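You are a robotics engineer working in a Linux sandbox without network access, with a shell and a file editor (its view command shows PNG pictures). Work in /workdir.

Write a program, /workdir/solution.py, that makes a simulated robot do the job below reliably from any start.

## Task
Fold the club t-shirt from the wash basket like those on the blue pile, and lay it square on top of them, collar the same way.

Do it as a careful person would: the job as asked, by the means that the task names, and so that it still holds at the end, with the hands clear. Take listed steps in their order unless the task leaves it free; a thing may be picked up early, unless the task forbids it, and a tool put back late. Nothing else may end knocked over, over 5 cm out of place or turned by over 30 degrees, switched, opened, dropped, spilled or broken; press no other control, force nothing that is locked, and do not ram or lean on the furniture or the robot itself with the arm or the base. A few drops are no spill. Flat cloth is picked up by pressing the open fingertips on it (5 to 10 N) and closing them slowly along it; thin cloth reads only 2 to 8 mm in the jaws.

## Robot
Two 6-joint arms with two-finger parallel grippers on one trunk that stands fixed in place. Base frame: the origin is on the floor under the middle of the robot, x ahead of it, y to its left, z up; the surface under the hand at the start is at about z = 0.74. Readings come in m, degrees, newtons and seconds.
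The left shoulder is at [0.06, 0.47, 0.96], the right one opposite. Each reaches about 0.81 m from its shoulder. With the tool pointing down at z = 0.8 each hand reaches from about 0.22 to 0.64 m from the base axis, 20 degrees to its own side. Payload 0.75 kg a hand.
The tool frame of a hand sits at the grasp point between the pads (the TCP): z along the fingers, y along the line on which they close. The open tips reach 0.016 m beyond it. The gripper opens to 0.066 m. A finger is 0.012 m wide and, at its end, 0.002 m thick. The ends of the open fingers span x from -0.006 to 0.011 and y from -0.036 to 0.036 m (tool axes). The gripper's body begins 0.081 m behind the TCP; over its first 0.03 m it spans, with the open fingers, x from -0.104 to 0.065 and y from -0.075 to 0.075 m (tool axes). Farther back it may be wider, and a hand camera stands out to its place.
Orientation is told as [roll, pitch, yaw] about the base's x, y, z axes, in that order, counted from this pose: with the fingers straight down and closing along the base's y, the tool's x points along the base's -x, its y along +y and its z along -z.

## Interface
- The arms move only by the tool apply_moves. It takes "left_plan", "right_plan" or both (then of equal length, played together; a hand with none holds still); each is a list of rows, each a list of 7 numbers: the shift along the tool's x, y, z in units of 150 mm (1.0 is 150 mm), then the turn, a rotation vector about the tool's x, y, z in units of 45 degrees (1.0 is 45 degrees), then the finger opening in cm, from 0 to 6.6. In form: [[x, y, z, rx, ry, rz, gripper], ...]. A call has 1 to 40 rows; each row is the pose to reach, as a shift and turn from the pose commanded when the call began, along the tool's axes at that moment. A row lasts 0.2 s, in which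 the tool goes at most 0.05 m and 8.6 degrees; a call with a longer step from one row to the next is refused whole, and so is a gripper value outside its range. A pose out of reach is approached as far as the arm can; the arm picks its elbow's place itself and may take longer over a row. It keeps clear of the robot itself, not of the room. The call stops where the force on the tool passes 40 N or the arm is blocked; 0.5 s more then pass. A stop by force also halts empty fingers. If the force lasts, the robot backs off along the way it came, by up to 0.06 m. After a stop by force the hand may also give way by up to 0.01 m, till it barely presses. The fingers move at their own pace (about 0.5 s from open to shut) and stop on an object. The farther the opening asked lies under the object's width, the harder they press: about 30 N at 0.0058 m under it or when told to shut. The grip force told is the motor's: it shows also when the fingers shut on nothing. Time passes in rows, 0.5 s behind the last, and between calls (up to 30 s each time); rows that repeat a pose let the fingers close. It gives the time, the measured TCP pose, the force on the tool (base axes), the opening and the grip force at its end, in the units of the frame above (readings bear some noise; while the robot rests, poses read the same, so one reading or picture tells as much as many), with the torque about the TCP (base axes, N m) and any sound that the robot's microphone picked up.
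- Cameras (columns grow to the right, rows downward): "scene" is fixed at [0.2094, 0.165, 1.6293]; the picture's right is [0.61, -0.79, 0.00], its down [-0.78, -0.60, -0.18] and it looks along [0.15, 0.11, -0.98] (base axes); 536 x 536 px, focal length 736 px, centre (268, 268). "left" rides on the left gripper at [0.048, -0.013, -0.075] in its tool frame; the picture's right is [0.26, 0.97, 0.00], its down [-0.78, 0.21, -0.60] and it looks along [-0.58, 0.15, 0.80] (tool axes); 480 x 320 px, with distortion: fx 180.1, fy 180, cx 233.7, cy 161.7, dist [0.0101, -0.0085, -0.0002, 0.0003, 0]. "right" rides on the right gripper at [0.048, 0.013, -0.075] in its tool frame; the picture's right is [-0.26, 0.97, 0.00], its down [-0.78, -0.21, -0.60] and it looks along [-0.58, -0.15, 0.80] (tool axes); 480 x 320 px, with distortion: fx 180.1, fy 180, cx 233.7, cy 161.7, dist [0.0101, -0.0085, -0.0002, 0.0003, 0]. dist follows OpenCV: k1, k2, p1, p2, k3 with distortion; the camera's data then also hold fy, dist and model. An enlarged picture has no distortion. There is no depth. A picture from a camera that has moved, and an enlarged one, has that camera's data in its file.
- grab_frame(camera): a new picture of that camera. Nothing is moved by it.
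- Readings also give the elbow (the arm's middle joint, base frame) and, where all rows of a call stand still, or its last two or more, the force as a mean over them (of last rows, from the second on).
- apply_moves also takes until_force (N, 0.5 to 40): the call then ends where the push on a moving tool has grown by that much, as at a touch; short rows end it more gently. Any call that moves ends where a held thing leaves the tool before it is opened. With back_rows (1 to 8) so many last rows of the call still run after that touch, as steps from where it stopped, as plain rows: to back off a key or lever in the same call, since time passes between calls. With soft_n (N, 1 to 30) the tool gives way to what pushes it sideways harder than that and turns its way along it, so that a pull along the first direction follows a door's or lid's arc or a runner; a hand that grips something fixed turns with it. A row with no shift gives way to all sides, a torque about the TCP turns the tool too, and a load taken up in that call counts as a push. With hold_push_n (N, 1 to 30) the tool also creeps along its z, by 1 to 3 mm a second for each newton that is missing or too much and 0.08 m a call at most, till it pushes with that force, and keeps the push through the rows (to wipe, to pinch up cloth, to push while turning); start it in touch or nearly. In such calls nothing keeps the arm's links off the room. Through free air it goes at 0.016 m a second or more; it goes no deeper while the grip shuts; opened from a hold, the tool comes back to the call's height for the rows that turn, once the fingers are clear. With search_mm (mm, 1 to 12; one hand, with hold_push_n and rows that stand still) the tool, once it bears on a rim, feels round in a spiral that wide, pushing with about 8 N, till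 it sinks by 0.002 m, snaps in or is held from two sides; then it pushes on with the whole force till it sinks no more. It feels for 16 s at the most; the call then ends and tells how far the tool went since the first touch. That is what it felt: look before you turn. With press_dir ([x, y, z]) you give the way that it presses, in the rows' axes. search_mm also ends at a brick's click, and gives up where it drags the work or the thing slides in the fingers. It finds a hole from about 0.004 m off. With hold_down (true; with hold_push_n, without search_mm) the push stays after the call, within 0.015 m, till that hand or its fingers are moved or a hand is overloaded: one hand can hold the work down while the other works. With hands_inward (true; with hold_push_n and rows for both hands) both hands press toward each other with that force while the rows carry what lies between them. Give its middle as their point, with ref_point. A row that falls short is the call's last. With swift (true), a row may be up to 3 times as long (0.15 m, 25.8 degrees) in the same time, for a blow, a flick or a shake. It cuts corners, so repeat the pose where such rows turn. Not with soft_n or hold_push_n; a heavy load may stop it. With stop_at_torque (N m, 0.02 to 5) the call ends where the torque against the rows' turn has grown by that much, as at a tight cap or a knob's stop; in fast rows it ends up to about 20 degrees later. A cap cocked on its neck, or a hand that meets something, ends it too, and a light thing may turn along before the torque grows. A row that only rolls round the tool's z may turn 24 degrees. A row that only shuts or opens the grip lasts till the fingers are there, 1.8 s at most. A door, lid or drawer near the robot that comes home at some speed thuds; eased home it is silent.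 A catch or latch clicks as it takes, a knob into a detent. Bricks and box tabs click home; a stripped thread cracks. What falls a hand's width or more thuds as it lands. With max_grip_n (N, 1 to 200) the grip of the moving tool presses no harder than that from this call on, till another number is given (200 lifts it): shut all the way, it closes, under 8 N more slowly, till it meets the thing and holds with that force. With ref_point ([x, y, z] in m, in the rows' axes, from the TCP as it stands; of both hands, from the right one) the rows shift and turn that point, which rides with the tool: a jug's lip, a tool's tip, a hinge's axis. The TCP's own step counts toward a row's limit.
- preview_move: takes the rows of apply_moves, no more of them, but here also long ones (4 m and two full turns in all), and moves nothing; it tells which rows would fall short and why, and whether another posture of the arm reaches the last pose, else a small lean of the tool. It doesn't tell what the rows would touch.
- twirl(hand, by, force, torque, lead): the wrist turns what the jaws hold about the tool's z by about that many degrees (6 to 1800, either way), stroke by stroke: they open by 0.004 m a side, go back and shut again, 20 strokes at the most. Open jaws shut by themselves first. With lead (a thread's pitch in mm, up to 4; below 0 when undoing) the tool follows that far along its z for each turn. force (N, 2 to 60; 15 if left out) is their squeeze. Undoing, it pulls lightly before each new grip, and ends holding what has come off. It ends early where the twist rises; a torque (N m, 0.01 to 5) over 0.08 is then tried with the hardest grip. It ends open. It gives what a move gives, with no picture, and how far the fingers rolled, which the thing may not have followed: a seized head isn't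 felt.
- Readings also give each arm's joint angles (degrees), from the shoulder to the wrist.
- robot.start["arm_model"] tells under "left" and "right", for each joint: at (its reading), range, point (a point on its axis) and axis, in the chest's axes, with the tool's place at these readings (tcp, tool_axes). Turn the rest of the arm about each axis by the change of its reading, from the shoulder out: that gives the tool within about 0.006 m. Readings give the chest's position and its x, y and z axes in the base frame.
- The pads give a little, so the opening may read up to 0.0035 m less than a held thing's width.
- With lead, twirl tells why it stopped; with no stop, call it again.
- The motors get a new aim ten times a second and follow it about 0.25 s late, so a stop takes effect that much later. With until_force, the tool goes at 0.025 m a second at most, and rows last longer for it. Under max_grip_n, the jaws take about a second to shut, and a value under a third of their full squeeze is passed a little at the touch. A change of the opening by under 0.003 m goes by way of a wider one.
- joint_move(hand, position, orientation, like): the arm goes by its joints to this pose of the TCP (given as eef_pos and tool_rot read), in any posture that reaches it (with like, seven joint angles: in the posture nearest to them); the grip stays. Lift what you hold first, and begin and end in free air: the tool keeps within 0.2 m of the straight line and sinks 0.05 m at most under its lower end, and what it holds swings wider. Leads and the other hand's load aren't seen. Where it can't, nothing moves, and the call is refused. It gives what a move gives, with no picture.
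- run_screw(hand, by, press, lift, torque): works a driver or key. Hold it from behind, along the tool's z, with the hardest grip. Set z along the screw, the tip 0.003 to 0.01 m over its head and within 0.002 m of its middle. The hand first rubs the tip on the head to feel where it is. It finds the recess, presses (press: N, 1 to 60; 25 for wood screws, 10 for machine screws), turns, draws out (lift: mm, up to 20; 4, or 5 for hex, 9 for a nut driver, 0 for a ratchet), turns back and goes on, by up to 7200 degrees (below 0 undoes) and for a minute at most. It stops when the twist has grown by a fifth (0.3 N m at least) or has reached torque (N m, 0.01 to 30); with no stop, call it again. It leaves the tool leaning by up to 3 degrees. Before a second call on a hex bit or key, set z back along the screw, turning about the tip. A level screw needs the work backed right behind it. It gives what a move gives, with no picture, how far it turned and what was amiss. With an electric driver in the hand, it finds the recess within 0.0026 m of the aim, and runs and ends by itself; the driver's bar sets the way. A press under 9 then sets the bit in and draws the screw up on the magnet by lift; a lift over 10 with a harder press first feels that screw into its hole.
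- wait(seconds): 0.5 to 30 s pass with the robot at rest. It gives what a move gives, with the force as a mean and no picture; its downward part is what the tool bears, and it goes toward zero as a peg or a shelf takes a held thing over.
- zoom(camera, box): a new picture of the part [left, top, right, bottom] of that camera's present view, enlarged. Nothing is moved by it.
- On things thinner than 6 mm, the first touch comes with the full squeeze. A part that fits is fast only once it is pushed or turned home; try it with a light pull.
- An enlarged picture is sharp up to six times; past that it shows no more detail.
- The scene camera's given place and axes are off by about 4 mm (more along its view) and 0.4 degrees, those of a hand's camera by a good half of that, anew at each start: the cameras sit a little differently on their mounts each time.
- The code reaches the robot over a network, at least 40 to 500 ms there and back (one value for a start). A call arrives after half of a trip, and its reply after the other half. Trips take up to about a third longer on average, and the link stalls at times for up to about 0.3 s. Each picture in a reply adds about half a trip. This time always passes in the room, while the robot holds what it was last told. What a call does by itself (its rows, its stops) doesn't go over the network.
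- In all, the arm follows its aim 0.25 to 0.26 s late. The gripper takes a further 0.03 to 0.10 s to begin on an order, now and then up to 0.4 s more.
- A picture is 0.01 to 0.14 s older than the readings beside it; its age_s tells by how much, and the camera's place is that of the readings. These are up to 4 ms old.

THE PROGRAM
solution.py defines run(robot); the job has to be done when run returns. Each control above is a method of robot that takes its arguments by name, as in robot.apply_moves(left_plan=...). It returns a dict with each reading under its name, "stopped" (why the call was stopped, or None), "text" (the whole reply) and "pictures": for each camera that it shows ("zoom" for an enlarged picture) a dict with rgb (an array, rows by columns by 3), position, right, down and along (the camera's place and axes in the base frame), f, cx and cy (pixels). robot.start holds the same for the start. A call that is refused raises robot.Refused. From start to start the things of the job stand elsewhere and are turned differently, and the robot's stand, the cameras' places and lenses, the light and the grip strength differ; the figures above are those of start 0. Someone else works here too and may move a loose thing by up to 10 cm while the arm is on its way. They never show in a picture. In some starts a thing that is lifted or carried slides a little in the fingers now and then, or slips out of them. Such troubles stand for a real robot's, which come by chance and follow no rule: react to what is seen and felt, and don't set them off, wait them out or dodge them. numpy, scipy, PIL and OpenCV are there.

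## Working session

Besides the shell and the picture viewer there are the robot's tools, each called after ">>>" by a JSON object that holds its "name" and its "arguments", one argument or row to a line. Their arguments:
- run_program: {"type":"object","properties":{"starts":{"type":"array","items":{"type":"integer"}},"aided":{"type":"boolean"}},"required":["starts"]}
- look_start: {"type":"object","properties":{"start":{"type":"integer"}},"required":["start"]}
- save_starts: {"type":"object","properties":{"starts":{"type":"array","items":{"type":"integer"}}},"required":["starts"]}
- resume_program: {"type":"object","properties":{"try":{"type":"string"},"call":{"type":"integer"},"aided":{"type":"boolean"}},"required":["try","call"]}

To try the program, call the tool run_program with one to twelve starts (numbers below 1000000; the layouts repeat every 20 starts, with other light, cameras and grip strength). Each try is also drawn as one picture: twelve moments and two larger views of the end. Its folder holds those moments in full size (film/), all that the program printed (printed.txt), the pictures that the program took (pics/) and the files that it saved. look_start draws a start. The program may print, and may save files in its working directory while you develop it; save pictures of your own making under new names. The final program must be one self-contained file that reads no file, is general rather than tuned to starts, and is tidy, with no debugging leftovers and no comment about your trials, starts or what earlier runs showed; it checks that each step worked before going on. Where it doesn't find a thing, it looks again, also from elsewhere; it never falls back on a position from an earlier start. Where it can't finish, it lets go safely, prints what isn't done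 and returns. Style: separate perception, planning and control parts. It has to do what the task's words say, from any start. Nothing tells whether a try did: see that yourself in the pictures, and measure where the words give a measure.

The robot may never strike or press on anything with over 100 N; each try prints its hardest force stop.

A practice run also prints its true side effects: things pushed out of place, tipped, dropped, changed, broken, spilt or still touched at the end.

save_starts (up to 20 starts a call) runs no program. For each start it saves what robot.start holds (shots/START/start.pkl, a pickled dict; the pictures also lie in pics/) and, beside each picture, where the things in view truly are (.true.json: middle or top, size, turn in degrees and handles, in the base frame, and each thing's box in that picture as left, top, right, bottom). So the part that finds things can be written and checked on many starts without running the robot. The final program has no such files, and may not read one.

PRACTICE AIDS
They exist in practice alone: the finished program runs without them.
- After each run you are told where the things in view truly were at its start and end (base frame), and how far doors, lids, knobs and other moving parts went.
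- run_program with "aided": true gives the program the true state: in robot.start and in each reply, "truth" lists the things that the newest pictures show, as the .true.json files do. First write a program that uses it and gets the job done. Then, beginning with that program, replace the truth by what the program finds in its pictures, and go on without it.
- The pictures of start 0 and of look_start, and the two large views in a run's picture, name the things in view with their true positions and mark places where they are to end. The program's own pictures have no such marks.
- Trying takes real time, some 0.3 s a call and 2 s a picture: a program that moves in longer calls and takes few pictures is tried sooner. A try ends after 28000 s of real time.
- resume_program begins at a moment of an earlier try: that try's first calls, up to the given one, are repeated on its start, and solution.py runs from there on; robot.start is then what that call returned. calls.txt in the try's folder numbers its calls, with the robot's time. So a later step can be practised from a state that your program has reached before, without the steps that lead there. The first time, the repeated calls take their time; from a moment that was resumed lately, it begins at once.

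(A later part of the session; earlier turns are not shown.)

```bash
cd /workdir; ls; wc -l src/*.py solution.py; ls runs | tail -5
```

```text
dev
pics
runs
shots
solution.py
src
start0
    85 src/a_geometry.py
   483 src/b_perception.py
   342 src/c_planning.py
   182 src/d_control.py
   301 src/e_job.py
    84 src/z_debug.py
  1487 solution.py
  2964 total
046_start115
046_start116
046_start117
046_start118
046_start119
```

```bash
cd /workdir; cat src/a_geometry.py src/b_perception.py
```

```text
"""Fold the t-shirt from the wash basket and lay it on the pile.

The basket is slid aside and the shirt is drawn out, spread face up, folded in
thirds and in half with both hands, and dragged onto the pile; the basket goes
back to its place. The file has five parts: geometry, perception, planning,
control and the job itself.
"""
from dataclasses import dataclass
from typing import NamedTuple

import cv2
import numpy as np
from scipy import ndimage
from scipy.optimize import least_squares
from scipy.spatial import cKDTree
from scipy.spatial.transform import Rotation

# =============================================================================
# Geometry (metres and degrees; heights count from the table top)
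# =============================================================================

TABLE_Z = 0.74
UP = np.array([0.0, 0.0, 1.0])
TOOL_DOWN = np.diag([-1.0, 1.0, -1.0])


class Setback(Exception):
    """A step did not work out; the job looks again and carries on from there."""


def length(v):
    return np.linalg.norm(v, axis=-1)


def unit(v):
    v = np.asarray(v, float)
    return v / np.maximum(length(v), 1e-9)[..., None]


def heading(degrees):
    return np.array([np.cos(np.radians(degrees)), np.sin(np.radians(degrees))])


def bearing(v):
    return float(np.degrees(np.arctan2(v[1], v[0])))


def wrap(degrees, period=360):
    return (degrees + period / 2) % period - period / 2


def at(xy, height):
    return np.array([xy[0], xy[1], TABLE_Z + height])


def turn(axis, degrees):
    return cv2.Rodrigues(unit(axis) * np.radians(degrees))[0]


def pointing(yaw, tilt=0.0):
    """Tool axes with the fingers leaning toward `yaw` and closing square to it."""
    return turn(UP, yaw) @ turn([0, -1, 0], tilt) @ TOOL_DOWN


def angle_between(a, b):
    return np.degrees(np.arccos(np.clip((np.sum(a * b) - 1) / 2, -1, 1)))


class Place(NamedTuple):
    """A point on the table with a direction: own x along it, own y to its left."""
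    xy: np.ndarray
    yaw: float

    @property
    def axes(self):
        return np.array([heading(self.yaw), heading(self.yaw + 90)])

    def to_table(self, points):
        return self.xy + np.asarray(points) @ self.axes

    def to_own(self, points):
        return (np.asarray(points) - self.xy) @ self.axes.T

    def shifted(self, x, y=0.0):
        return Place(self.to_table([x, y]), self.yaw)
# =============================================================================
# Perception
# =============================================================================

CLOTH_BLUE = 0.125
BASKET_SIZE = np.array([0.23, 0.25])
BASKET_HEIGHT = 0.06

# Outlines of the two fingers in the right hand's camera, as slopes of rays, by opening in cm.
FINGER_OUTLINES = {
    3.4: np.array([
        [(-2, 0.06), (-0.69, 0.06), (-0.23, -0.19), (-0.18, -0.11), (-0.35, 1), (-2, 1)],
        [(2, -0.34), (0.76, -0.29), (0.12, -0.29), (0.13, -0.20), (0.60, 1), (2, 1)]]),
    6.6: np.array([
        [(-2, 0.42), (-0.88, 0.18), (-0.33, -0.14), (-0.28, -0.08), (-0.46, 1), (-2, 1)],
        [(2, -0.28), (0.92, -0.30), (0.31, -0.31), (0.32, -0.20), (0.98, 1), (2, 1)]]),
}


@dataclass
class Table:
    """Where the table's edges are; None for one that has not been seen yet."""
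    near: float = None
    left: float = None
    far: float = None
    right: float = None


# For each edge: the axis it bounds, and which way along that axis the table lies.
TABLE_SIDES = {'near': (0, 1), 'left': (1, -1), 'far': (0, -1), 'right': (1, 1)}


class Patch:
    """A rectangle of the table plane in square cells; arrays over it are indexed [x, y]."""

    def __init__(self, low, high, cell):
        self.low, self.cell = np.array(low, float), cell
        ticks = [np.arange(a, b, cell) for a, b in zip(low, high)]
        self.xy = np.stack(np.meshgrid(*ticks, indexing='ij'), -1)

    @classmethod
    def around(cls, xy, radius, cell):
        return cls(xy - radius, xy + radius + cell / 2, cell)

    def sample(self, image, xy):
        index = np.moveaxis((np.atleast_2d(xy) - self.low) / self.cell, -1, 0)
        return ndimage.map_coordinates(np.asarray(image, np.float32), index, order=1)

    def disc(self, radius):
        size = 2 * round(radius / self.cell) + 1
        return cv2.getStructuringElement(cv2.MORPH_ELLIPSE, (size, size))

    def morph(self, mask, operation, radius):
        return cv2.morphologyEx(mask.astype(np.uint8), operation, self.disc(radius)) > 0

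    def blur(self, image, sigma):
        return cv2.GaussianBlur(np.asarray(image, np.float32), (0, 0), sigma / self.cell)


def blueness(colour):
    return (colour[..., 2] - colour[..., 0]) / (colour[..., 2] + colour[..., 0] + 0.2)


def redness(colour):
    return (colour[..., 0] - colour[..., 1]) / (colour[..., 0] + colour[..., 1] + 0.2)


class View:
    """A picture and its camera. Colours are scaled so that the bare table is white."""

    def __init__(self, picture, hand=None, opening=None):
        self.position = np.array(picture['position'], float)
        self.axes = np.column_stack([picture[k] for k in ('right', 'down', 'along')])
        self.focal = np.array([picture['f'], picture.get('fy', picture['f'])])
        self.centre = np.array([picture['cx'], picture['cy']]) - 0.5
        self.radial = np.array(picture.get('dist', (0, 0))[:2])
        rgb = np.asarray(picture['rgb'], np.float32)
        self.free = self._past_fingers(rgb.shape[:2], hand, opening)
        plain = rgb[(self.free > 0) & (rgb[..., 2] < 1.15 * rgb[..., 0] + 5)]
        if len(plain) < 200:
            raise Setback('a camera is covered')
        self.colour = rgb / plain[plain[:, 2] >= np.percentile(plain[:, 2], 80)].mean(0)
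        self.correction = np.eye(3)

    def _past_fingers(self, shape, hand, opening):
        free = np.full(shape, 255, np.uint8)
        if hand is None:
            return free
        (narrow, inner), (wide, outer) = FINGER_OUTLINES.items()
        outlines = inner + (outer - inner) * (opening - narrow) / (wide - narrow)
        for outline in outlines * [1 if hand == 'right' else -1, 1]:
            cv2.fillPoly(free, [np.int32(self.centre + self.focal * outline)], 0)
        return cv2.erode(free, np.ones((round(0.11 * self.focal[0]),) * 2, np.uint8))

    def pixels(self, xy, height=0.0):
        points = np.concatenate([xy, np.full(xy.shape[:-1] + (1,), TABLE_Z + height)], -1)
        rays = (points - self.position) @ (self.correction @ self.axes)
        slopes = rays[..., :2] / np.maximum(rays[..., 2:], 1e-3)
        square = np.minimum(np.sum(slopes ** 2, -1, keepdims=True), 3.5)
        slopes = slopes * (1 + square * (self.radial[0] + square * self.radial[1]))
        return np.clip(self.centre + self.focal * slopes, -9999, 9999).astype(np.float32)

    def top(self, patch, height=0.0):
        """The patch as seen from above at that height: its colours, and where it is in sight."""
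        pixels = self.pixels(patch.xy, height)
        colour = cv2.remap(self.colour, pixels, None, cv2.INTER_LINEAR,
                           borderMode=cv2.BORDER_REPLICATE)
        return colour, cv2.remap(self.free, pixels, None, cv2.INTER_LINEAR) == 255

    def box_around(self, xy):
        """A box of the picture's own shape that holds these table points with room to spare."""
        pixels, frame = self.pixels(xy), np.array(self.free.shape[::-1])
        size = frame * min(1, np.max((np.ptp(pixels, axis=0) + 24) / frame))
        low = np.clip((pixels.min(0) + pixels.max(0) - size) / 2, 0, frame - size)
        return [int(value) for value in (*low, *(low + size))]


def edge_points(view, side, low, high):
    """Points along the table's edge on that side, sought between `low` and `high`."""
    axis, inward = TABLE_SIDES[side]
    corners = np.array([[0.1, -1.3], [0.95, 0.6]])
    corners[:, axis] = low, high
    patch = Patch(*corners, 0.004)
    colour, seen = view.top(patch)
    if side != 'right':
        seen &= blueness(colour) < 1.5 * CLOTH_BLUE
    light = patch.blur(colour[..., 0], 0.004)
    step = inward * (np.roll(light, -2, axis) - np.roll(light, 2, axis))
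    step *= patch.morph(seen, cv2.MORPH_ERODE, 0.016) & (np.roll(light, -4 * inward, axis) > 0.55)
    step, xy = np.moveaxis(step, axis, 0)[4:-4], np.moveaxis(patch.xy, axis, 0)[4:-4]
    rows, columns = np.indices(step.shape)
    lines = []
    for slope in np.arange(-0.16, 0.161, 0.008):
        sheared = rows + np.round(slope * (columns - columns.mean())).astype(int)
        votes = np.clip(step[sheared % len(step), columns], 0, 0.25).sum(1)
        lines.append((votes.max(), sheared[votes.argmax()]))
    line = max(lines, key=lambda entry: entry[0])[1]
    band = np.clip(line + np.arange(-3, 4)[:, None], 0, len(step) - 1), columns[:7]
    strength = step[band].max(0)
    weight = np.maximum(step[band] - 0.5 * strength, 0)[..., None] + 1e-9
    points = ((weight * xy[band]).sum(0) / weight.sum(0))[strength > 0.12]
    return points if len(points) >= 18 else points[:0]


def find_table(view):
    """The near and left edges of the table in the fixed camera's view."""
    near, left = edge_points(view, 'near', 0.05, 0.45), edge_points(view, 'left', -0.2, 0.7)
    if not len(near) or not len(left):
        raise Setback("the table's edges are not in sight")
    return Table(near=np.median(near[:, 0]), left=np.median(left[:, 1]))


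def register(view, table):
    """Turn a hand camera's axes so that the table's edges run true, and note new edges."""
    unknown = {'far': (table.near + 0.4, table.near + 0.8),
               'right': (table.left - 1.5, table.left - 1.0)}
    edges = {}
    for side in TABLE_SIDES:
        known = getattr(table, side)
        bounds = unknown[side] if known is None else (known - 0.15, known + 0.15)
        points = edge_points(view, side, *bounds)
        if len(points):
            edges[side] = np.array([at(xy, 0) for xy in points]) - view.position
    if len(edges.get('near', ())) < 40 or len(edges) < 2:
        raise Setback("the table's edges are not in sight")
    if any(len(edges.get(end, ())) > 30 and getattr(table, end) is not None for end in ('left', 'right')):
        edges.pop('far', None)

    def levels(rotation, side):
        rays = edges[side] @ cv2.Rodrigues(rotation)[0].T
        axis = TABLE_SIDES[side][0]
        return view.position[axis] + rays[:, axis] * (TABLE_Z - view.position[2]) / rays[:, 2]

    def misfit(rotation):
        parts = [0.03 * rotation]
        for side in edges:
            level, known = levels(rotation, side), getattr(table, side)
            parts.append(level - (level.mean() if known is None or side == 'far' else known))
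        return np.concatenate(parts)

    rotation = least_squares(misfit, np.zeros(3), loss='soft_l1', f_scale=0.002).x
    rotation = least_squares(misfit, rotation, loss='cauchy', f_scale=0.004).x
    view.correction = cv2.Rodrigues(rotation)[0]
    log('register', np.degrees(rotation).round(1), {s: (len(edges[s]), round(float(np.median(levels(rotation, s))), 3), round(float(np.std(levels(rotation, s))), 3)) for s in edges})  #DBG
    for side in edges:
        if getattr(table, side) is None:
            setattr(table, side, np.median(levels(rotation, side)))
    return view


def basket_rim():
    """Points along the middle of the basket's rim, in the basket's own axes."""
    radius = 0.028
    core = BASKET_SIZE / 2 - radius
    outer = np.array([heading(a) for a in range(0, 360, 4)])
    outer /= np.abs(outer / (core + radius)).max(1, keepdims=True)
    inner = np.clip(outer, -core, core)
    return inner + radius * unit(outer - inner)


def find_basket(view, near_xy, within=0.13):
    """The basket's place from its bright rim. Its own x points away from the robot."""
    patch = Patch.around(np.asarray(near_xy), within + 0.171, 0.003)
    colour, seen = view.top(patch, BASKET_HEIGHT)
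    light = patch.blur(colour[..., 1] + colour[..., 2], 0.002) / 2
    ridge = cv2.morphologyEx(light, cv2.MORPH_TOPHAT, patch.disc(0.012))
    ridge = np.minimum(ridge / 0.1, 1) * seen * (light > 0.55) * (blueness(colour) < CLOTH_BLUE)
    ridge, rim, fits = patch.blur(ridge, 0.002), basket_rim(), []
    for yaw in range(-46, 47, 2):
        stamp = np.zeros((115, 115), np.float32)
        cells = np.round(Place(np.zeros(2), yaw).to_table(rim) / patch.cell).astype(int) + 57
        stamp[tuple(cells.T)] = 1 / len(rim)
        scores = cv2.matchTemplate(ridge, stamp, cv2.TM_CCORR)
        i, j = np.unravel_index(scores.argmax(), scores.shape)
        fits.append((scores[i, j], Place(patch.xy[i + 57, j + 57], yaw)))
    score, place = max(fits, key=lambda fit: fit[0])
    log('basket', round(float(score), 2), place)  #DBG
    return place if score > 0.25 else None


class Outline(NamedTuple):
    """Points along the edge of a shape, with the directions that point out of it."""
    points: np.ndarray
    normals: np.ndarray

    @classmethod
    def of_polygon(cls, corners, spacing=0.008):
        """The corners go round anticlockwise."""
        ring = np.vstack([corners, corners[:1]])
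        run = np.concatenate([[0], np.cumsum(length(np.diff(ring, axis=0)))])
        marks = np.linspace(0, run[-1], round(run[-1] / spacing), endpoint=False)
        points = np.column_stack([np.interp(marks, run, column) for column in ring.T])
        along = unit(np.roll(points, -1, 0) - np.roll(points, 1, 0))
        return cls(points, along[:, ::-1] * [1, -1])

    def part(self, keep):
        return Outline(self.points[keep], self.normals[keep])


# The cut of the shirt. Its own origin is the neck, and x runs from the hem to the collar.
HALF_SHIRT = np.array([
    (0.0, 0.0), (0.003, 0.03), (0.013, 0.051), (-0.002, 0.066), (-0.029, 0.135), (-0.058, 0.19),
    (-0.097, 0.244), (-0.182, 0.196), (-0.171, 0.158), (-0.37, 0.154), (-0.422, 0.159)])
SHIRT_CORNERS = np.vstack([HALF_SHIRT, HALF_SHIRT[:0:-1] * [1, -1]])
SHIRT = Outline.of_polygon(SHIRT_CORNERS)
HEM_X, HEM_Y = HALF_SHIRT[-1]
COLLAR_X = HALF_SHIRT[:, 0].max()
EMBLEM = np.array([-0.098, 0.0])


def folded_outline(long, wide):
    """The outline of a shirt folded to that size, collar showing."""
    top = HALF_SHIRT[:7]
    shoulder = (np.interp(wide / 2, top[:, 1], top[:, 0]), wide / 2)
    half = np.vstack([top[top[:, 1] < wide / 2], shoulder, (COLLAR_X - long, wide / 2)])
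    return Outline.of_polygon(np.vstack([half, half[:0:-1] * [1, -1]]))


class Cover:
    """Where cloth, bare table and the red of the emblem show on a patch.

    For a thing of some thickness the cloth is its footprint.
    """

    def __init__(self, view, patch, thickness):
        self.patch, self.thickness = patch, thickness
        self.cloth = np.ones(patch.xy.shape[:2], bool)
        self.bare = ~self.cloth
        for height in (0.004, thickness):
            colour, self.seen = view.top(patch, height)
            self.dye = np.clip(blueness(colour) / (2 * CLOTH_BLUE), 0, 1)
            self.red = patch.morph(self.seen & (redness(colour) > 0.25), cv2.MORPH_OPEN, 0.003)
            dyed = patch.morph(self.seen & (self.dye > 0.5), cv2.MORPH_OPEN, 0.003) | self.red
            printed = patch.morph(self.red, cv2.MORPH_DILATE, 0.04)
            dyed |= printed & patch.morph(dyed, cv2.MORPH_CLOSE, 0.03)
            dyed = ndimage.binary_fill_holes(dyed)
            self.dark = patch.morph(~dyed & (colour[..., 0] < 0.3), cv2.MORPH_OPEN, 0.006)
            self.cloth &= dyed
            self.bare |= self.seen & ~dyed


class Cloth:
    """One piece of cloth as it lies on the table."""

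    def __init__(self, cover, mask):
        self.cover, self.mask, patch = cover, mask, cover.patch
        self.cells = patch.xy[mask]
        self.centre = self.cells.mean(0)
        self.area = len(self.cells) * patch.cell ** 2
        print_cells = patch.xy[cover.red & mask]
        self.emblem_area = len(print_cells) * patch.cell ** 2
        self.emblem = print_cells.mean(0) if self.emblem_area > 3e-4 else None
        rings = cv2.findContours(mask.astype(np.uint8), cv2.RETR_EXTERNAL, cv2.CHAIN_APPROX_NONE)[0]
        ring = patch.low + patch.cell * max(rings, key=len)[:, 0, ::-1]
        edge = Outline.of_polygon(ndimage.gaussian_filter1d(ring, 1.2, axis=0, mode='wrap'), 0.004)
        edge = Outline(edge.points + edge.normals * patch.cell / 2, edge.normals)
        in_sight = patch.sample(cover.bare | mask, edge.points + 0.006 * edge.normals) > 0.5
        self.hidden_edge = 0.004 * np.sum(~in_sight)
        self.edge = edge.part(in_sight) if in_sight.sum() > 20 else edge
        self._tree = cKDTree(np.hstack([self.edge.points, 0.02 * self.edge.normals]))

    def covers(self, xy):
        return self.cover.patch.sample(self.mask, xy) > 0.5

    def gaps(self, outline, place):
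        """How far each point of the outline is from a like-facing bit of edge, and from which."""
        return self._tree.query(np.hstack([place.to_table(outline.points),
                                           0.02 * outline.normals @ place.axes]))

    def snap(self, outline, place, reaches=(0.025, 0.02, 0.015, 0.012, 0.01, 0.008)):
        """The place near the given one at which the outline lies best on the cloth's edge."""
        for reach in reaches:
            gaps, nearest = self.gaps(outline, place)
            weight = 1 / (1 + (gaps / reach) ** 2) ** 2
            points, normals = place.to_table(outline.points), self.edge.normals[nearest]
            pivot = weight @ points / weight.sum()
            swing = np.sum((points - pivot) * normals[:, ::-1] * [1, -1], 1)
            design = np.column_stack([normals, swing / 0.1])
            errors = np.sum((self.edge.points[nearest] - points) * normals, 1)
            step = np.linalg.solve(design.T * weight @ design + 0.2 * np.eye(3),
                                   design.T * weight @ errors)
            motion = Place(pivot + step[:2], np.degrees(step[2] / 0.1))
            place = Place(motion.to_table(place.xy - pivot), wrap(place.yaw + motion.yaw))
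        return place

    def agreement(self, outline, place, tolerance=0.01):
        return np.exp(-0.5 * (self.gaps(outline, place)[0] / tolerance) ** 2)

    def candidates(self, outline, count=30):
        """Places at which much of the outline runs along the cloth's edge."""
        votes_patch, found = Patch.around(self.centre, 0.5, 0.01), []
        size = len(votes_patch.xy)
        for yaw in range(-180, 180, 5):
            axes = Place(np.zeros(2), yaw).axes
            own, seen = np.nonzero(outline.normals @ axes @ self.edge.normals.T > 0.95)
            origins = self.edge.points[seen] - (outline.points @ axes)[own]
            cells = np.round((origins - votes_patch.low) / votes_patch.cell).astype(int)
            cells = cells[((cells >= 0) & (cells < size)).all(1)]
            votes = np.bincount(cells @ [size, 1], minlength=size * size).reshape(size, size)
            votes = votes_patch.blur(votes, 0.009)
            for _ in range(2):
                i, j = np.unravel_index(votes.argmax(), votes.shape)
                found.append((votes[i, j], Place(votes_patch.xy[i, j], yaw)))
                votes[max(i - 4, 0):i + 5, max(j - 4, 0):j + 5] = 0
        found.sort(key=lambda entry: -entry[0])
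        return [self.snap(outline, place) for _, place in found[:count]]

    def tip(self, direction, near=None, within=0.07):
        """The point of the edge that stands out farthest that way, if need be near a given point."""
        points = self.edge.points
        if near is not None:
            distance = length(points - near)
            points = points[distance <= max(within, distance.min())]
        return points[np.argmax(points @ direction)]

    def inward(self, tip):
        """The direction from a tip into the cloth behind it."""
        return unit(self.cells[length(self.cells - tip) < 0.06].mean(0) - tip)


def find_cloths(view, table, thickness, besides=None):
    """The pieces of cloth on the table, the largest first, leaving out the folded `besides`."""
    right = table.left - 1.1 if table.right is None else table.right + 0.015
    patch = Patch((table.near - 0.08, right), (table.near + 0.64, table.left + 0.08), 0.002)
    cover = Cover(view, patch, thickness)
    wanted = cover.cloth if besides is None else cover.cloth & ~besides.holds(patch.xy, 0.012)
    labels, _ = ndimage.label(wanted)
    areas = np.bincount(labels.ravel())[1:] * patch.cell ** 2
    return [Cloth(cover, labels == k + 1) for k in np.argsort(-areas) if areas[k] > 0.009]


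def shift_seen(view, cloth, xy):
    """Where a close view has the cloth round a point, less where the map has it; and the misfit."""
    close = Cover(view, Patch.around(xy, 0.1, 0.002), cloth.cover.thickness)
    weight = np.exp(-0.5 * (length(close.patch.xy - xy) / 0.045) ** 2) * (close.seen & ~close.dark)
    weight = np.float32(weight / max(weight.sum(), 1))
    wide = Patch.around(xy, 0.13, 0.002)
    mapped = wide.blur(cloth.cover.patch.sample(cloth.cover.dye, wide.xy), 0.002)
    dye = close.patch.blur(close.dye, 0.003)
    misfit = (cv2.matchTemplate(mapped ** 2, weight, cv2.TM_CCORR) + np.sum(weight * dye ** 2)
              - 2 * cv2.matchTemplate(mapped, weight * dye, cv2.TM_CCORR))
    shifts = -Patch.around(np.zeros(2), 0.03, 0.002).xy
    best = np.unravel_index(np.argmin(misfit + 15 * length(shifts) ** 2), misfit.shape)
    show('close', view, Patch.around(xy, 0.1, 0.001), None, [cloth.edge.points + shifts[best]], [xy, xy + shifts[best]], f'{shifts[best]} {misfit[best]:.3f}', cloth.cover.thickness)  #DBG
    return shifts[best], misfit[best]


def within_shirt(own_points, margin=0.0):
    ring = SHIRT_CORNERS.astype(np.float32)
    return np.array([cv2.pointPolygonTest(ring, tuple(p), True) for p in own_points.tolist()]) > -margin


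class Lie:
    """The flat shirt laid over the cloth, and which of its parts show where they should."""

    def __init__(self, cloth, place):
        self.cloth, self.place = cloth, place
        self.agreement = cloth.agreement(SHIRT, place)
        self.spill = 1 - within_shirt(place.to_own(cloth.cells[::97]), 0.015).mean()
        self.face_up = cloth.emblem is not None and \
            length(place.to_own(cloth.emblem) - EMBLEM) < 0.04
        telling = 1 + (SHIRT.points[:, 0] > -0.19)
        self.score = np.average(self.agreement, weights=telling) - self.spill
        if cloth.emblem_area > 1e-3:
            self.score += 0.1 if self.face_up else -0.1

    @property
    def top(self):
        """The shirt's place as its collar and shoulders have it."""
        x, y = SHIRT.points.T
        return self.cloth.snap(SHIRT.part((x > -0.06) & (np.abs(y) < 0.17)), self.place, (0.01,) * 4)

    def bottom(self, side):
        """The shirt's place as the hem corner of that side has it."""
        x, y = SHIRT.points.T
        return self.cloth.snap(SHIRT.part((x < -0.28) & (y * side > 0)), self.place, (0.015,) * 4)

    def shows(self, x_range, y_range):
        """How well the stretch of the shirt's edge within these own coordinates is seen."""
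        x, y = SHIRT.points.T
        keep = (min(x_range) <= x) & (x <= max(x_range)) & (min(y_range) <= y) & (y <= max(y_range))
        return self.agreement[keep].mean()

    def collar(self):
        return self.shows((-0.02, 0.02), (-0.06, 0.06))

    def shoulder(self, side):
        return self.shows((-0.06, 0.02), (0.055 * side, 0.15 * side))

    def sleeve(self, side):
        return self.shows((-0.19, 0), (0.16 * side, 0.3 * side))

    def flank(self, side):
        return self.shows((-0.41, -0.25), (0.14 * side, 0.2 * side))

    def hem(self, side):
        return self.shows((-0.45, -0.418), (0, 0.155 * side))


def read_lie(cloth):
    return max((Lie(cloth, place) for place in cloth.candidates(SHIRT)), key=lambda lie: lie.score)


class Folded:
    """A shirt that is folded to a rectangle: its middle, its size, and how neat it is."""

    def __init__(self, cloth, yaw=None):
        self.cloth = cloth
        sides = cv2.minAreaRect(cloth.cells[::7].astype(np.float32))[1]
        if yaw is not None:
            sides = np.ptp(Place(cloth.centre, yaw).to_own(cloth.edge.points), axis=0)
        outline = folded_outline(max(sides), min(min(sides) - 0.01, 0.3))
        places = [p for p in cloth.candidates(outline) if yaw is None or abs(wrap(p.yaw - yaw)) < 45]
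        place = max(places, key=lambda p: cloth.agreement(outline, p).mean(),
                    default=Place(cloth.centre, yaw))
        for _ in range(2):
            self._measure(place)
            outline = folded_outline(self.long, min(self.wide, 0.3))
            place = cloth.snap(outline, self.neck, reaches=(0.03,) * 4)
        self._measure(place)
        ring = self.neck.to_table(outline.points).astype(np.float32)
        depths = [cv2.pointPolygonTest(ring, tuple(p), True) for p in cloth.edge.points.tolist()]
        self.bulge, self.dent = -min(depths), max(depths)
        self.emblem = None if cloth.emblem is None else self.neck.to_own(cloth.emblem) - EMBLEM
        self.ring = ring  #DBG

    def _measure(self, place):
        points = place.to_own(self.cloth.edge.points)
        normals = self.cloth.edge.normals @ place.axes.T

        def side(direction):
            facing = normals @ direction
            return np.median(points[facing >= min(0.85, facing.max())] @ direction)

        top, bottom = points[:, 0].max(), -side([-1, 0])
        left, right = side([0, 1]), -side([0, -1])
        self.long, self.wide = max(top - bottom, 0.1), max(left - right, 0.05)
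        self.place = place.shifted((top + bottom) / 2, (left + right) / 2)
        self.neck = self.place.shifted(self.long / 2 - COLLAR_X)

    def holds(self, xy, margin=0.0):
        half = np.array([self.long, self.wide]) / 2 + margin
        return (np.abs(self.place.to_own(xy)) <= half).all(-1)
```

```bash
cd /workdir; cat src/c_planning.py
```

```text
# =============================================================================
# Planning
# =============================================================================

OPEN, SHUT = 6.6, 0.0


class OutOfReach(Setback):
    pass


class Pose(NamedTuple):
    """Place, axes and finger opening (cm) of a hand; as a goal, None keeps a value."""
    p: np.ndarray = None
    axes: np.ndarray = None
    opening: float = None


class Grip(NamedTuple):
    """Where to pinch: the fingers close square to `yaw`, give or take `slack`."""
    xy: np.ndarray
    yaw: float
    opening: float = 3.6
    slack: int = 40
    tilt: float = 0.0


class Kinematics:
    """What one arm can reach."""

    UPPER_ARM, FOREARM, HAND, ELBOW_OFFSET = 0.3059, 0.300, 0.1997, 11.25
    RANGE = np.array([[-175, 175], [-104, 70], [20, 178], [-120, 120], [8, 126], [-175, 175]])
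    BODY = np.array([[x, y, z] for z in (-0.08, -0.12)
                     for x, y in ((0, 0.075), (0, -0.075), (-0.104, 0), (0.08, 0.03), (0.08, -0.03))])

    def __init__(self, hand):
        self.shoulder = np.array([0.06, 0.47 if hand == 'left' else -0.47, 0.96])
        self.wall = np.inf

    def azimuth(self, p):
        return bearing(p[:2] - self.shoulder[:2])

    def radius(self, p):
        return length(p[:2] - self.shoulder[:2])

    def pose(self, q, opening=None):
        waist = turn(UP, q[0])
        upper = waist @ turn([0, 1, 0], q[1] + self.ELBOW_OFFSET)
        fore = waist @ turn([0, 1, 0], q[1] + q[2])
        axes = fore @ turn(UP, q[3]) @ turn([0, 1, 0], q[4]) @ turn(UP, q[5])
        links = self.UPPER_ARM * upper + self.FOREARM * fore + self.HAND * axes
        return Pose(self.shoulder + links @ UP, axes, opening)

    def joints(self, p, axes):
        wrist = p - self.HAND * axes[:, 2] - self.shoulder
        span, a, b = length(wrist), self.UPPER_ARM, self.FOREARM
        if not 0.1 < span < a + b - 0.002:
            return None
        pitch = bearing([wrist[2], length(wrist[:2])])
        upper = pitch - np.degrees(np.arccos((a * a + span ** 2 - b * b) / (2 * a * span)))
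        fore = pitch + np.degrees(np.arccos((b * b + span ** 2 - a * a) / (2 * b * span)))
        m = (turn(UP, bearing(wrist)) @ turn([0, 1, 0], fore)).T @ axes
        upper -= self.ELBOW_OFFSET
        return np.array([bearing(wrist), upper, fore - upper, bearing(m[:2, 2]),
                         bearing([m[2, 2], length(m[:2, 2])]), bearing([-m[2, 0], m[2, 1]])])

    def allows(self, p, axes, spare=3):
        q = self.joints(p, axes)
        return q is not None and np.all(q > self.RANGE[:, 0] + spare * np.array([1, 1, 2, 3, 2, 1])) \
            and np.all(q < self.RANGE[:, 1] - spare * np.array([1, 1, 1, 3, 1, 1]))

    def clear(self, p, axes):
        """Whether the gripper's body keeps off the robot's stand and the wall."""
        x, _, z = (p + self.BODY @ axes.T).T
        return not np.any((x < 0.19) & (z < TABLE_Z + 0.12)) and max(x.max(), p[0]) < self.wall

    def lean(self, p, axes):
        """These axes, leant no more than it takes to reach the point."""
        if self.allows(p, axes):
            return axes
        azimuth = self.azimuth(p)
        tilts = [t for t in range(-40, 150, 3) if self.allows(p, pointing(azimuth, t))]
        if tilts:
            pivot = np.cross(axes[:, 2], pointing(azimuth, np.median(tilts))[:, 2])
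            for degrees in range(130):
                if self.allows(p, turn(pivot, degrees) @ axes):
                    return turn(pivot, degrees) @ axes
        raise OutOfReach(f'{p.round(2)} is out of reach')

    def level(self, p, yaw, slack=0, tilt=0.0):
        """Axes with a level closing line, as near to the yaw and tilt as the reach allows."""
        options = [(d, t) for d in range(-slack, slack + 1, 5) for t in range(-42, 43, 2)]
        for d, t in sorted(options, key=lambda o: 2 * o[0] ** 2 + (o[1] - tilt) ** 2):
            axes = pointing(yaw + d, t)
            if self.allows(p, axes, 6) and self.allows(p + 0.05 * UP, axes, 5) and self.clear(p, axes):
                return axes
        raise OutOfReach(f'{p.round(2)} is out of reach')

    def outward(self, xy, yaw):
        """Of the two yaws with the same closing line, the one that faces away from the shoulder."""
        return self.azimuth(xy) + wrap(yaw - self.azimuth(xy), 180)

    def grip_axes(self, grip):
        return self.level(at(grip.xy, 0.016), grip.yaw, grip.slack, grip.tilt)

    def line(self, start, goal, count):
        """So many poses along the straight line to the goal."""
        p, axes, opening = (old if new is None else new for old, new in zip(start, goal))
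        swing = Rotation.from_matrix(start.axes.T @ self.lean(p, axes)).as_rotvec()
        poses = []
        for share in np.arange(1, count + 1) / count:
            point = start.p + share * (p - start.p)
            turned = start.axes @ cv2.Rodrigues(share * swing)[0]
            poses.append(Pose(point, self.lean(point, turned), opening))
        return poses

    def sweep(self, start, goal, step, degrees):
        """Poses along an even motion of the joints to the goal."""
        first, last = self.joints(start.p, self.lean(*start[:2])), self.joints(*goal[:2])
        opening = start.opening if goal.opening is None else goal.opening
        for count in range(1, 80):
            poses = [self.pose(q, opening) for q in np.linspace(first, last, count + 1)[1:]]
            if coarseness([start] + poses, step, degrees) <= 1:
                return poses
        raise OutOfReach('no smooth way leads there')


def coarseness(poses, step, degrees):
    return max(max(length(b.p - a.p) / step, angle_between(a.axes, b.axes) / degrees)
               for a, b in zip(poses, poses[1:]))


def tip_drop(axes, opening):
    """How far the lowest point of the fingertips lies under the grasp point."""
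    tips = [[x, y * opening / 200, 0.016] for x in (-0.006, 0.006) for y in (-1, 1)]
    return -np.min(tips @ axes[2])


REST = {'left': Pose(at((0.25, 0.60), 0.33), pointing(30), 3.6),
        'right': Pose(at((0.30, -0.45), 0.36), pointing(0), OPEN)}
OVERVIEW_JOINTS = (76, -19, 32, 0, 106, 142)


def lookout_joints(kinematics, xy):
    """Joints that hold the right camera high, seeing across the table between open fingers."""
    return np.clip(kinematics.azimuth(np.array([0.5, xy[1]])) + 13, -35, 55), -14, 32, 0, 97, 163


def both(left_xy, toward, span, left_height, right_height=None, roll=0.0):
    """Poses of two hands that hold cloth between them, `toward` leading from left to right."""
    right_height = left_height if right_height is None else right_height
    right_xy = left_xy + np.sqrt(span ** 2 - (right_height - left_height) ** 2) * heading(toward)
    rolled = turn([*heading(toward), 0], roll)
    return (Pose(at(left_xy, left_height), rolled @ pointing(toward, 15)),
            Pose(at(right_xy, right_height), rolled @ pointing(toward + 180, 15)))


class Planner:
    """Chooses grips and paths from what has been seen; it moves nothing."""

    DRAG_BEARING, LAY_BEARING, STRIP_BEARING = 100, -77, -107
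    BASKET_WALL = (-BASKET_SIZE[0] / 2 + 0.002, 0.0)

    def __init__(self, left, right, table):
        self.left, self.right, self.table = left, right, table
        left.wall = right.wall = table.near + 0.59
        self.work_y = min(table.left - 0.03, 0.12)
        self.parking = Place(np.array([table.near + 0.465, -0.62]), 0.0)

    def can_pinch(self, kinematics, grip):
        if grip.xy[0] < self.table.near + 0.015 or grip.xy[1] > self.table.left - 0.012:
            return False
        try:
            kinematics.grip_axes(grip)
        except OutOfReach:
            return False
        return True

    def basket_route(self, basket, goal):
        """The hand that takes the basket's near wall next, and the places it slides it through."""
        handover = Place(np.array([0.43, 0.0]), 0.0)
        lane = Place(np.array([self.parking.xy[0], -0.3]), 0.0)
        is_left, goes_left = (p.to_table(self.BASKET_WALL)[1] > 0.055 for p in (basket, goal))
        if is_left or goes_left and length(basket.xy - handover.xy) < 0.08:
            return 'left', [goal if goes_left else handover]
        end = handover if goes_left else goal
        crosses = (basket.xy[1] - lane.xy[1]) * (end.xy[1] - lane.xy[1]) < 0
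        return 'right', [lane, end] if crosses else [end]

    def tip_grip(self, cloth, tip, inset=0.03):
        inward = cloth.inward(tip)
        xy = tip + inset * inward
        return Grip(xy, self.right.outward(xy, bearing(inward)), 4.0, slack=60)

    def drag_grip(self, lie, misses):
        """A hem corner if one shows, else a tip that stands out; another one after each miss."""
        cloth = lie.cloth
        tips = [self.hem_corner(lie, side) for side in self.sides(lie)]
        tips += [cloth.tip(heading(self.DRAG_BEARING + a)) for a in (180, 240, 120, 300, 60, 0)]
        grips = [self.tip_grip(cloth, tip) for tip in tips if tip is not None]
        grips = [grip for grip in grips if self.can_pinch(self.right, grip)]
        return grips[misses // 2 % len(grips)] if grips else None

    def drag_path(self, kinematics, hanging):
        """From where that much cloth hangs free, down a slope that draws it out on the table."""
        way = heading(self.DRAG_BEARING)
        end = np.array([0.38, self.work_y - 0.04]) - 0.5 * (0.5 - hanging) * way
        top, bottom = at(end - hanging * way, hanging + 0.08), at(end, 0.03)
        return [Pose(top, kinematics.lean(top, pointing(kinematics.azimuth(top)))),
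                Pose(top - 0.07 * UP), Pose(bottom, kinematics.level(bottom, self.DRAG_BEARING, 60))]

    def grip_pair(self, left_xy, right_xy, opening=3.6, slack=40):
        toward = bearing(right_xy - left_xy)
        grips = Grip(left_xy, toward, opening, slack), Grip(right_xy, toward + 180, opening, slack)
        possible = -170 < toward < -10 and self.can_pinch(self.left, grips[0]) \
            and self.can_pinch(self.right, grips[1])
        return grips if possible else None

    def end_grips(self, cloth):
        """Both ends of a shirt that has been drawn out long."""
        first = cloth.tip(heading(self.DRAG_BEARING))
        last = cloth.edge.points[length(cloth.edge.points - first).argmax()]
        if length(last - first) < 0.39:
            return None
        return self.grip_pair(*(tip + 0.026 * cloth.inward(tip) for tip in (first, last)))

    @staticmethod
    def sides(lie):
        """The shirt's sides, the better shown first; none if the outline cannot be trusted."""
        if lie.score < 0.28 or lie.cloth.area < 0.075:
            return []
        return sorted((1, -1), key=lambda s: -(lie.sleeve(s) + lie.flank(s) + lie.hem(s)))

    @staticmethod
    def hem_corner(lie, side):
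        corner = lie.place.to_table([HEM_X, side * HEM_Y])
        tip = lie.cloth.tip(unit([-1, 0.6 * side]) @ lie.place.axes, corner, 0.09)
        return tip if length(tip - corner) < 0.075 else None

    def side_grips(self, lie):
        """A hem corner and the shoulder above it, and which way to lay them so the front is up."""
        for side in self.sides(lie):
            corner = self.hem_corner(lie, side)
            if corner is None or lie.shoulder(side) < 0.45:
                continue
            grips = self.grip_pair(corner + 0.025 * lie.cloth.inward(corner),
                                   lie.top.to_table([-0.042, 0.115 * side]))
            if grips:
                return grips, side if lie.face_up else -side
        return None

    def lay_path(self, span, hanging, way):
        """Lift cloth until it hangs free, then lay it out away from the robot (+1) or toward it."""
        origin = Place(np.array([0.28, self.work_y - 0.09]), self.LAY_BEARING)
        start, end = (-0.04, 0.29) if way > 0 else (hanging - 0.03, 0.0)
        stops = [(0.13, 0.25), (start + 0.08 * way, hanging + 0.1), (start, hanging + 0.02), (end, 0.03)]
        return [both(origin.to_table([0, out]), origin.yaw, span, height) for out, height in stops]

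    def fold_grips(self, lie):
        """The ends of the near fold line, if the shirt lies front up and flat enough to fold."""
        flat = lie.face_up and lie.spill < 0.05 and lie.collar() > 0.5 and lie.sleeve(-1) > 0.4 \
            and min(lie.shoulder(-1), lie.flank(-1), lie.hem(-1)) > 0.5
        if not flat:
            return None
        return self.grip_pair(lie.bottom(-1).to_table([HEM_X + 0.018, -0.088]),
                              lie.top.to_table([-0.036, -0.102]), 4.0, slack=15)

    def thirds_path(self, span):
        """Lay the far third down going out, then the middle over it and the near third coming back."""
        end = Place(np.array([0.385, min(self.work_y, 0.06)]), self.STRIP_BEARING)
        stops = [(-0.025, 0.38, 0.40, 0), (-0.015, 0.30, 0.35, 0), (0.27, 0.19, 0.215, 0),
                 (0.19, 0.152, 0.175, 5), (0.10, 0.09, 0.107, 10), (0.0, 0.032, 0.035, 10)]
        return [both(np.array([0.38, 0.02]), self.LAY_BEARING, span, 0.2)] + \
            [both(end.to_table([0, out]), end.yaw, span, *rest) for out, *rest in stops]

    @staticmethod
    def fold_line(strip, pile):
        return strip.neck.shifted(0.007 - pile.long), strip.wide / 2 - 0.019

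    def half_grips(self, strip, pile):
        line, half = self.fold_line(strip, pile)
        return (Grip(line.to_table([0, -half]), line.yaw + 90, 5.0, 60, 25),
                Grip(line.to_table([0, half]), line.yaw + 90, 5.0, 60, -20))

    def half_path(self, strip, pile):
        """Raise the middle of the strip, and draw it over the hem half, which rolls under."""
        line, half = self.fold_line(strip, pile)
        stops = [(0.02, 0.11, 0.11), (0.04, 0.218, 0.201), (-0.02, 0.206, 0.19),
                 (-0.09, 0.167, 0.152), (-0.15, 0.11, 0.096), (-0.195, 0.047, 0.04)]
        return [(Pose(at(line.to_table([x, -half]), left), pointing(line.yaw + 90, 35)),
                 Pose(at(line.to_table([x, half]), right), pointing(line.yaw + 90, -20)))
                for x, left, right in stops]

    def waiting_place(self, pile):
        """Where the folded shirt is out of the basket's way."""
        return Place(np.array([self.table.near + 0.18, max(pile.place.xy[1] + 0.25, -0.45)]),
                     pile.place.yaw)

    def launch_place(self, pile, packet):
        """In line with the pile beyond its collar, or as near to that as the hand can reach."""
        ideal = pile.place.shifted((pile.long + packet.long) / 2 + 0.018)
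        for aside in np.arange(0, 0.12, 0.005):
            place = Place(ideal.xy + [0, aside], ideal.yaw - 100 * aside)
            if self.right.radius(place.to_table([-0.03, 0])) < 0.7:
                return place
        raise OutOfReach('there is no room behind the pile')

    def shove_path(self, places):
        """Poses of the open right hand that take a thing under its fingertips through the places."""
        options = []
        for first in range(-180, 180, 10):
            try:
                axes = [self.right.level(at(p.xy, 0.02), first + p.yaw - places[0].yaw) for p in places]
            except OutOfReach:
                continue
            rolls = [self.right.joints(at(p.xy, 0.02), a)[5] for p, a in zip(places, axes)]
            if np.abs(np.diff(rolls)).max() < 150:
                options.append((sum(1 + a[2, 2] for a in axes) + 1e-4 * np.abs(rolls).max(), axes))
        if not options:
            raise OutOfReach('the folded shirt is out of reach')
        axes = min(options, key=lambda option: option[0])[1]
        return [Pose(at(p.xy, tip_drop(a, OPEN)), a, OPEN) for p, a in zip(places, axes)]

    @staticmethod
    def stack_grip(packet):
        return Grip(packet.place.to_table([0.035 - packet.long / 2, 0]), packet.place.yaw - 90, 4.5, 30)

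    def stack_path(self, packet, pile, axes):
        """Draw the folded shirt by its fold edge over the pile's collar and down on its far end."""
        start = pile.place.to_own(self.stack_grip(packet).xy)
        end = 0.028 - packet.long / 2
        swing = -0.25 * start[1]
        stops = [(start[0] - 0.012, 0.5 * start[1], 0.102, 1), (0.097, 0.6 * swing, 0.114, 1),
                 (0.017, swing, 0.122, 1), (end + 0.048, 0.6 * swing, 0.117, 0.5),
                 (end, 0.2 * swing, 0.094, 0.25), (end, 0.2 * swing, 0.076, 0.25)]
        axes = turn(UP, pile.place.yaw - packet.place.yaw) @ axes
        poses = []
        for x, y, height, rising in stops:
            xy = pile.place.to_table([x, y])
            sag = rising * (0.062 * self.right.radius(xy) - 0.008)
            poses.append(Pose(at(xy, height + sag), axes))
        return poses
```

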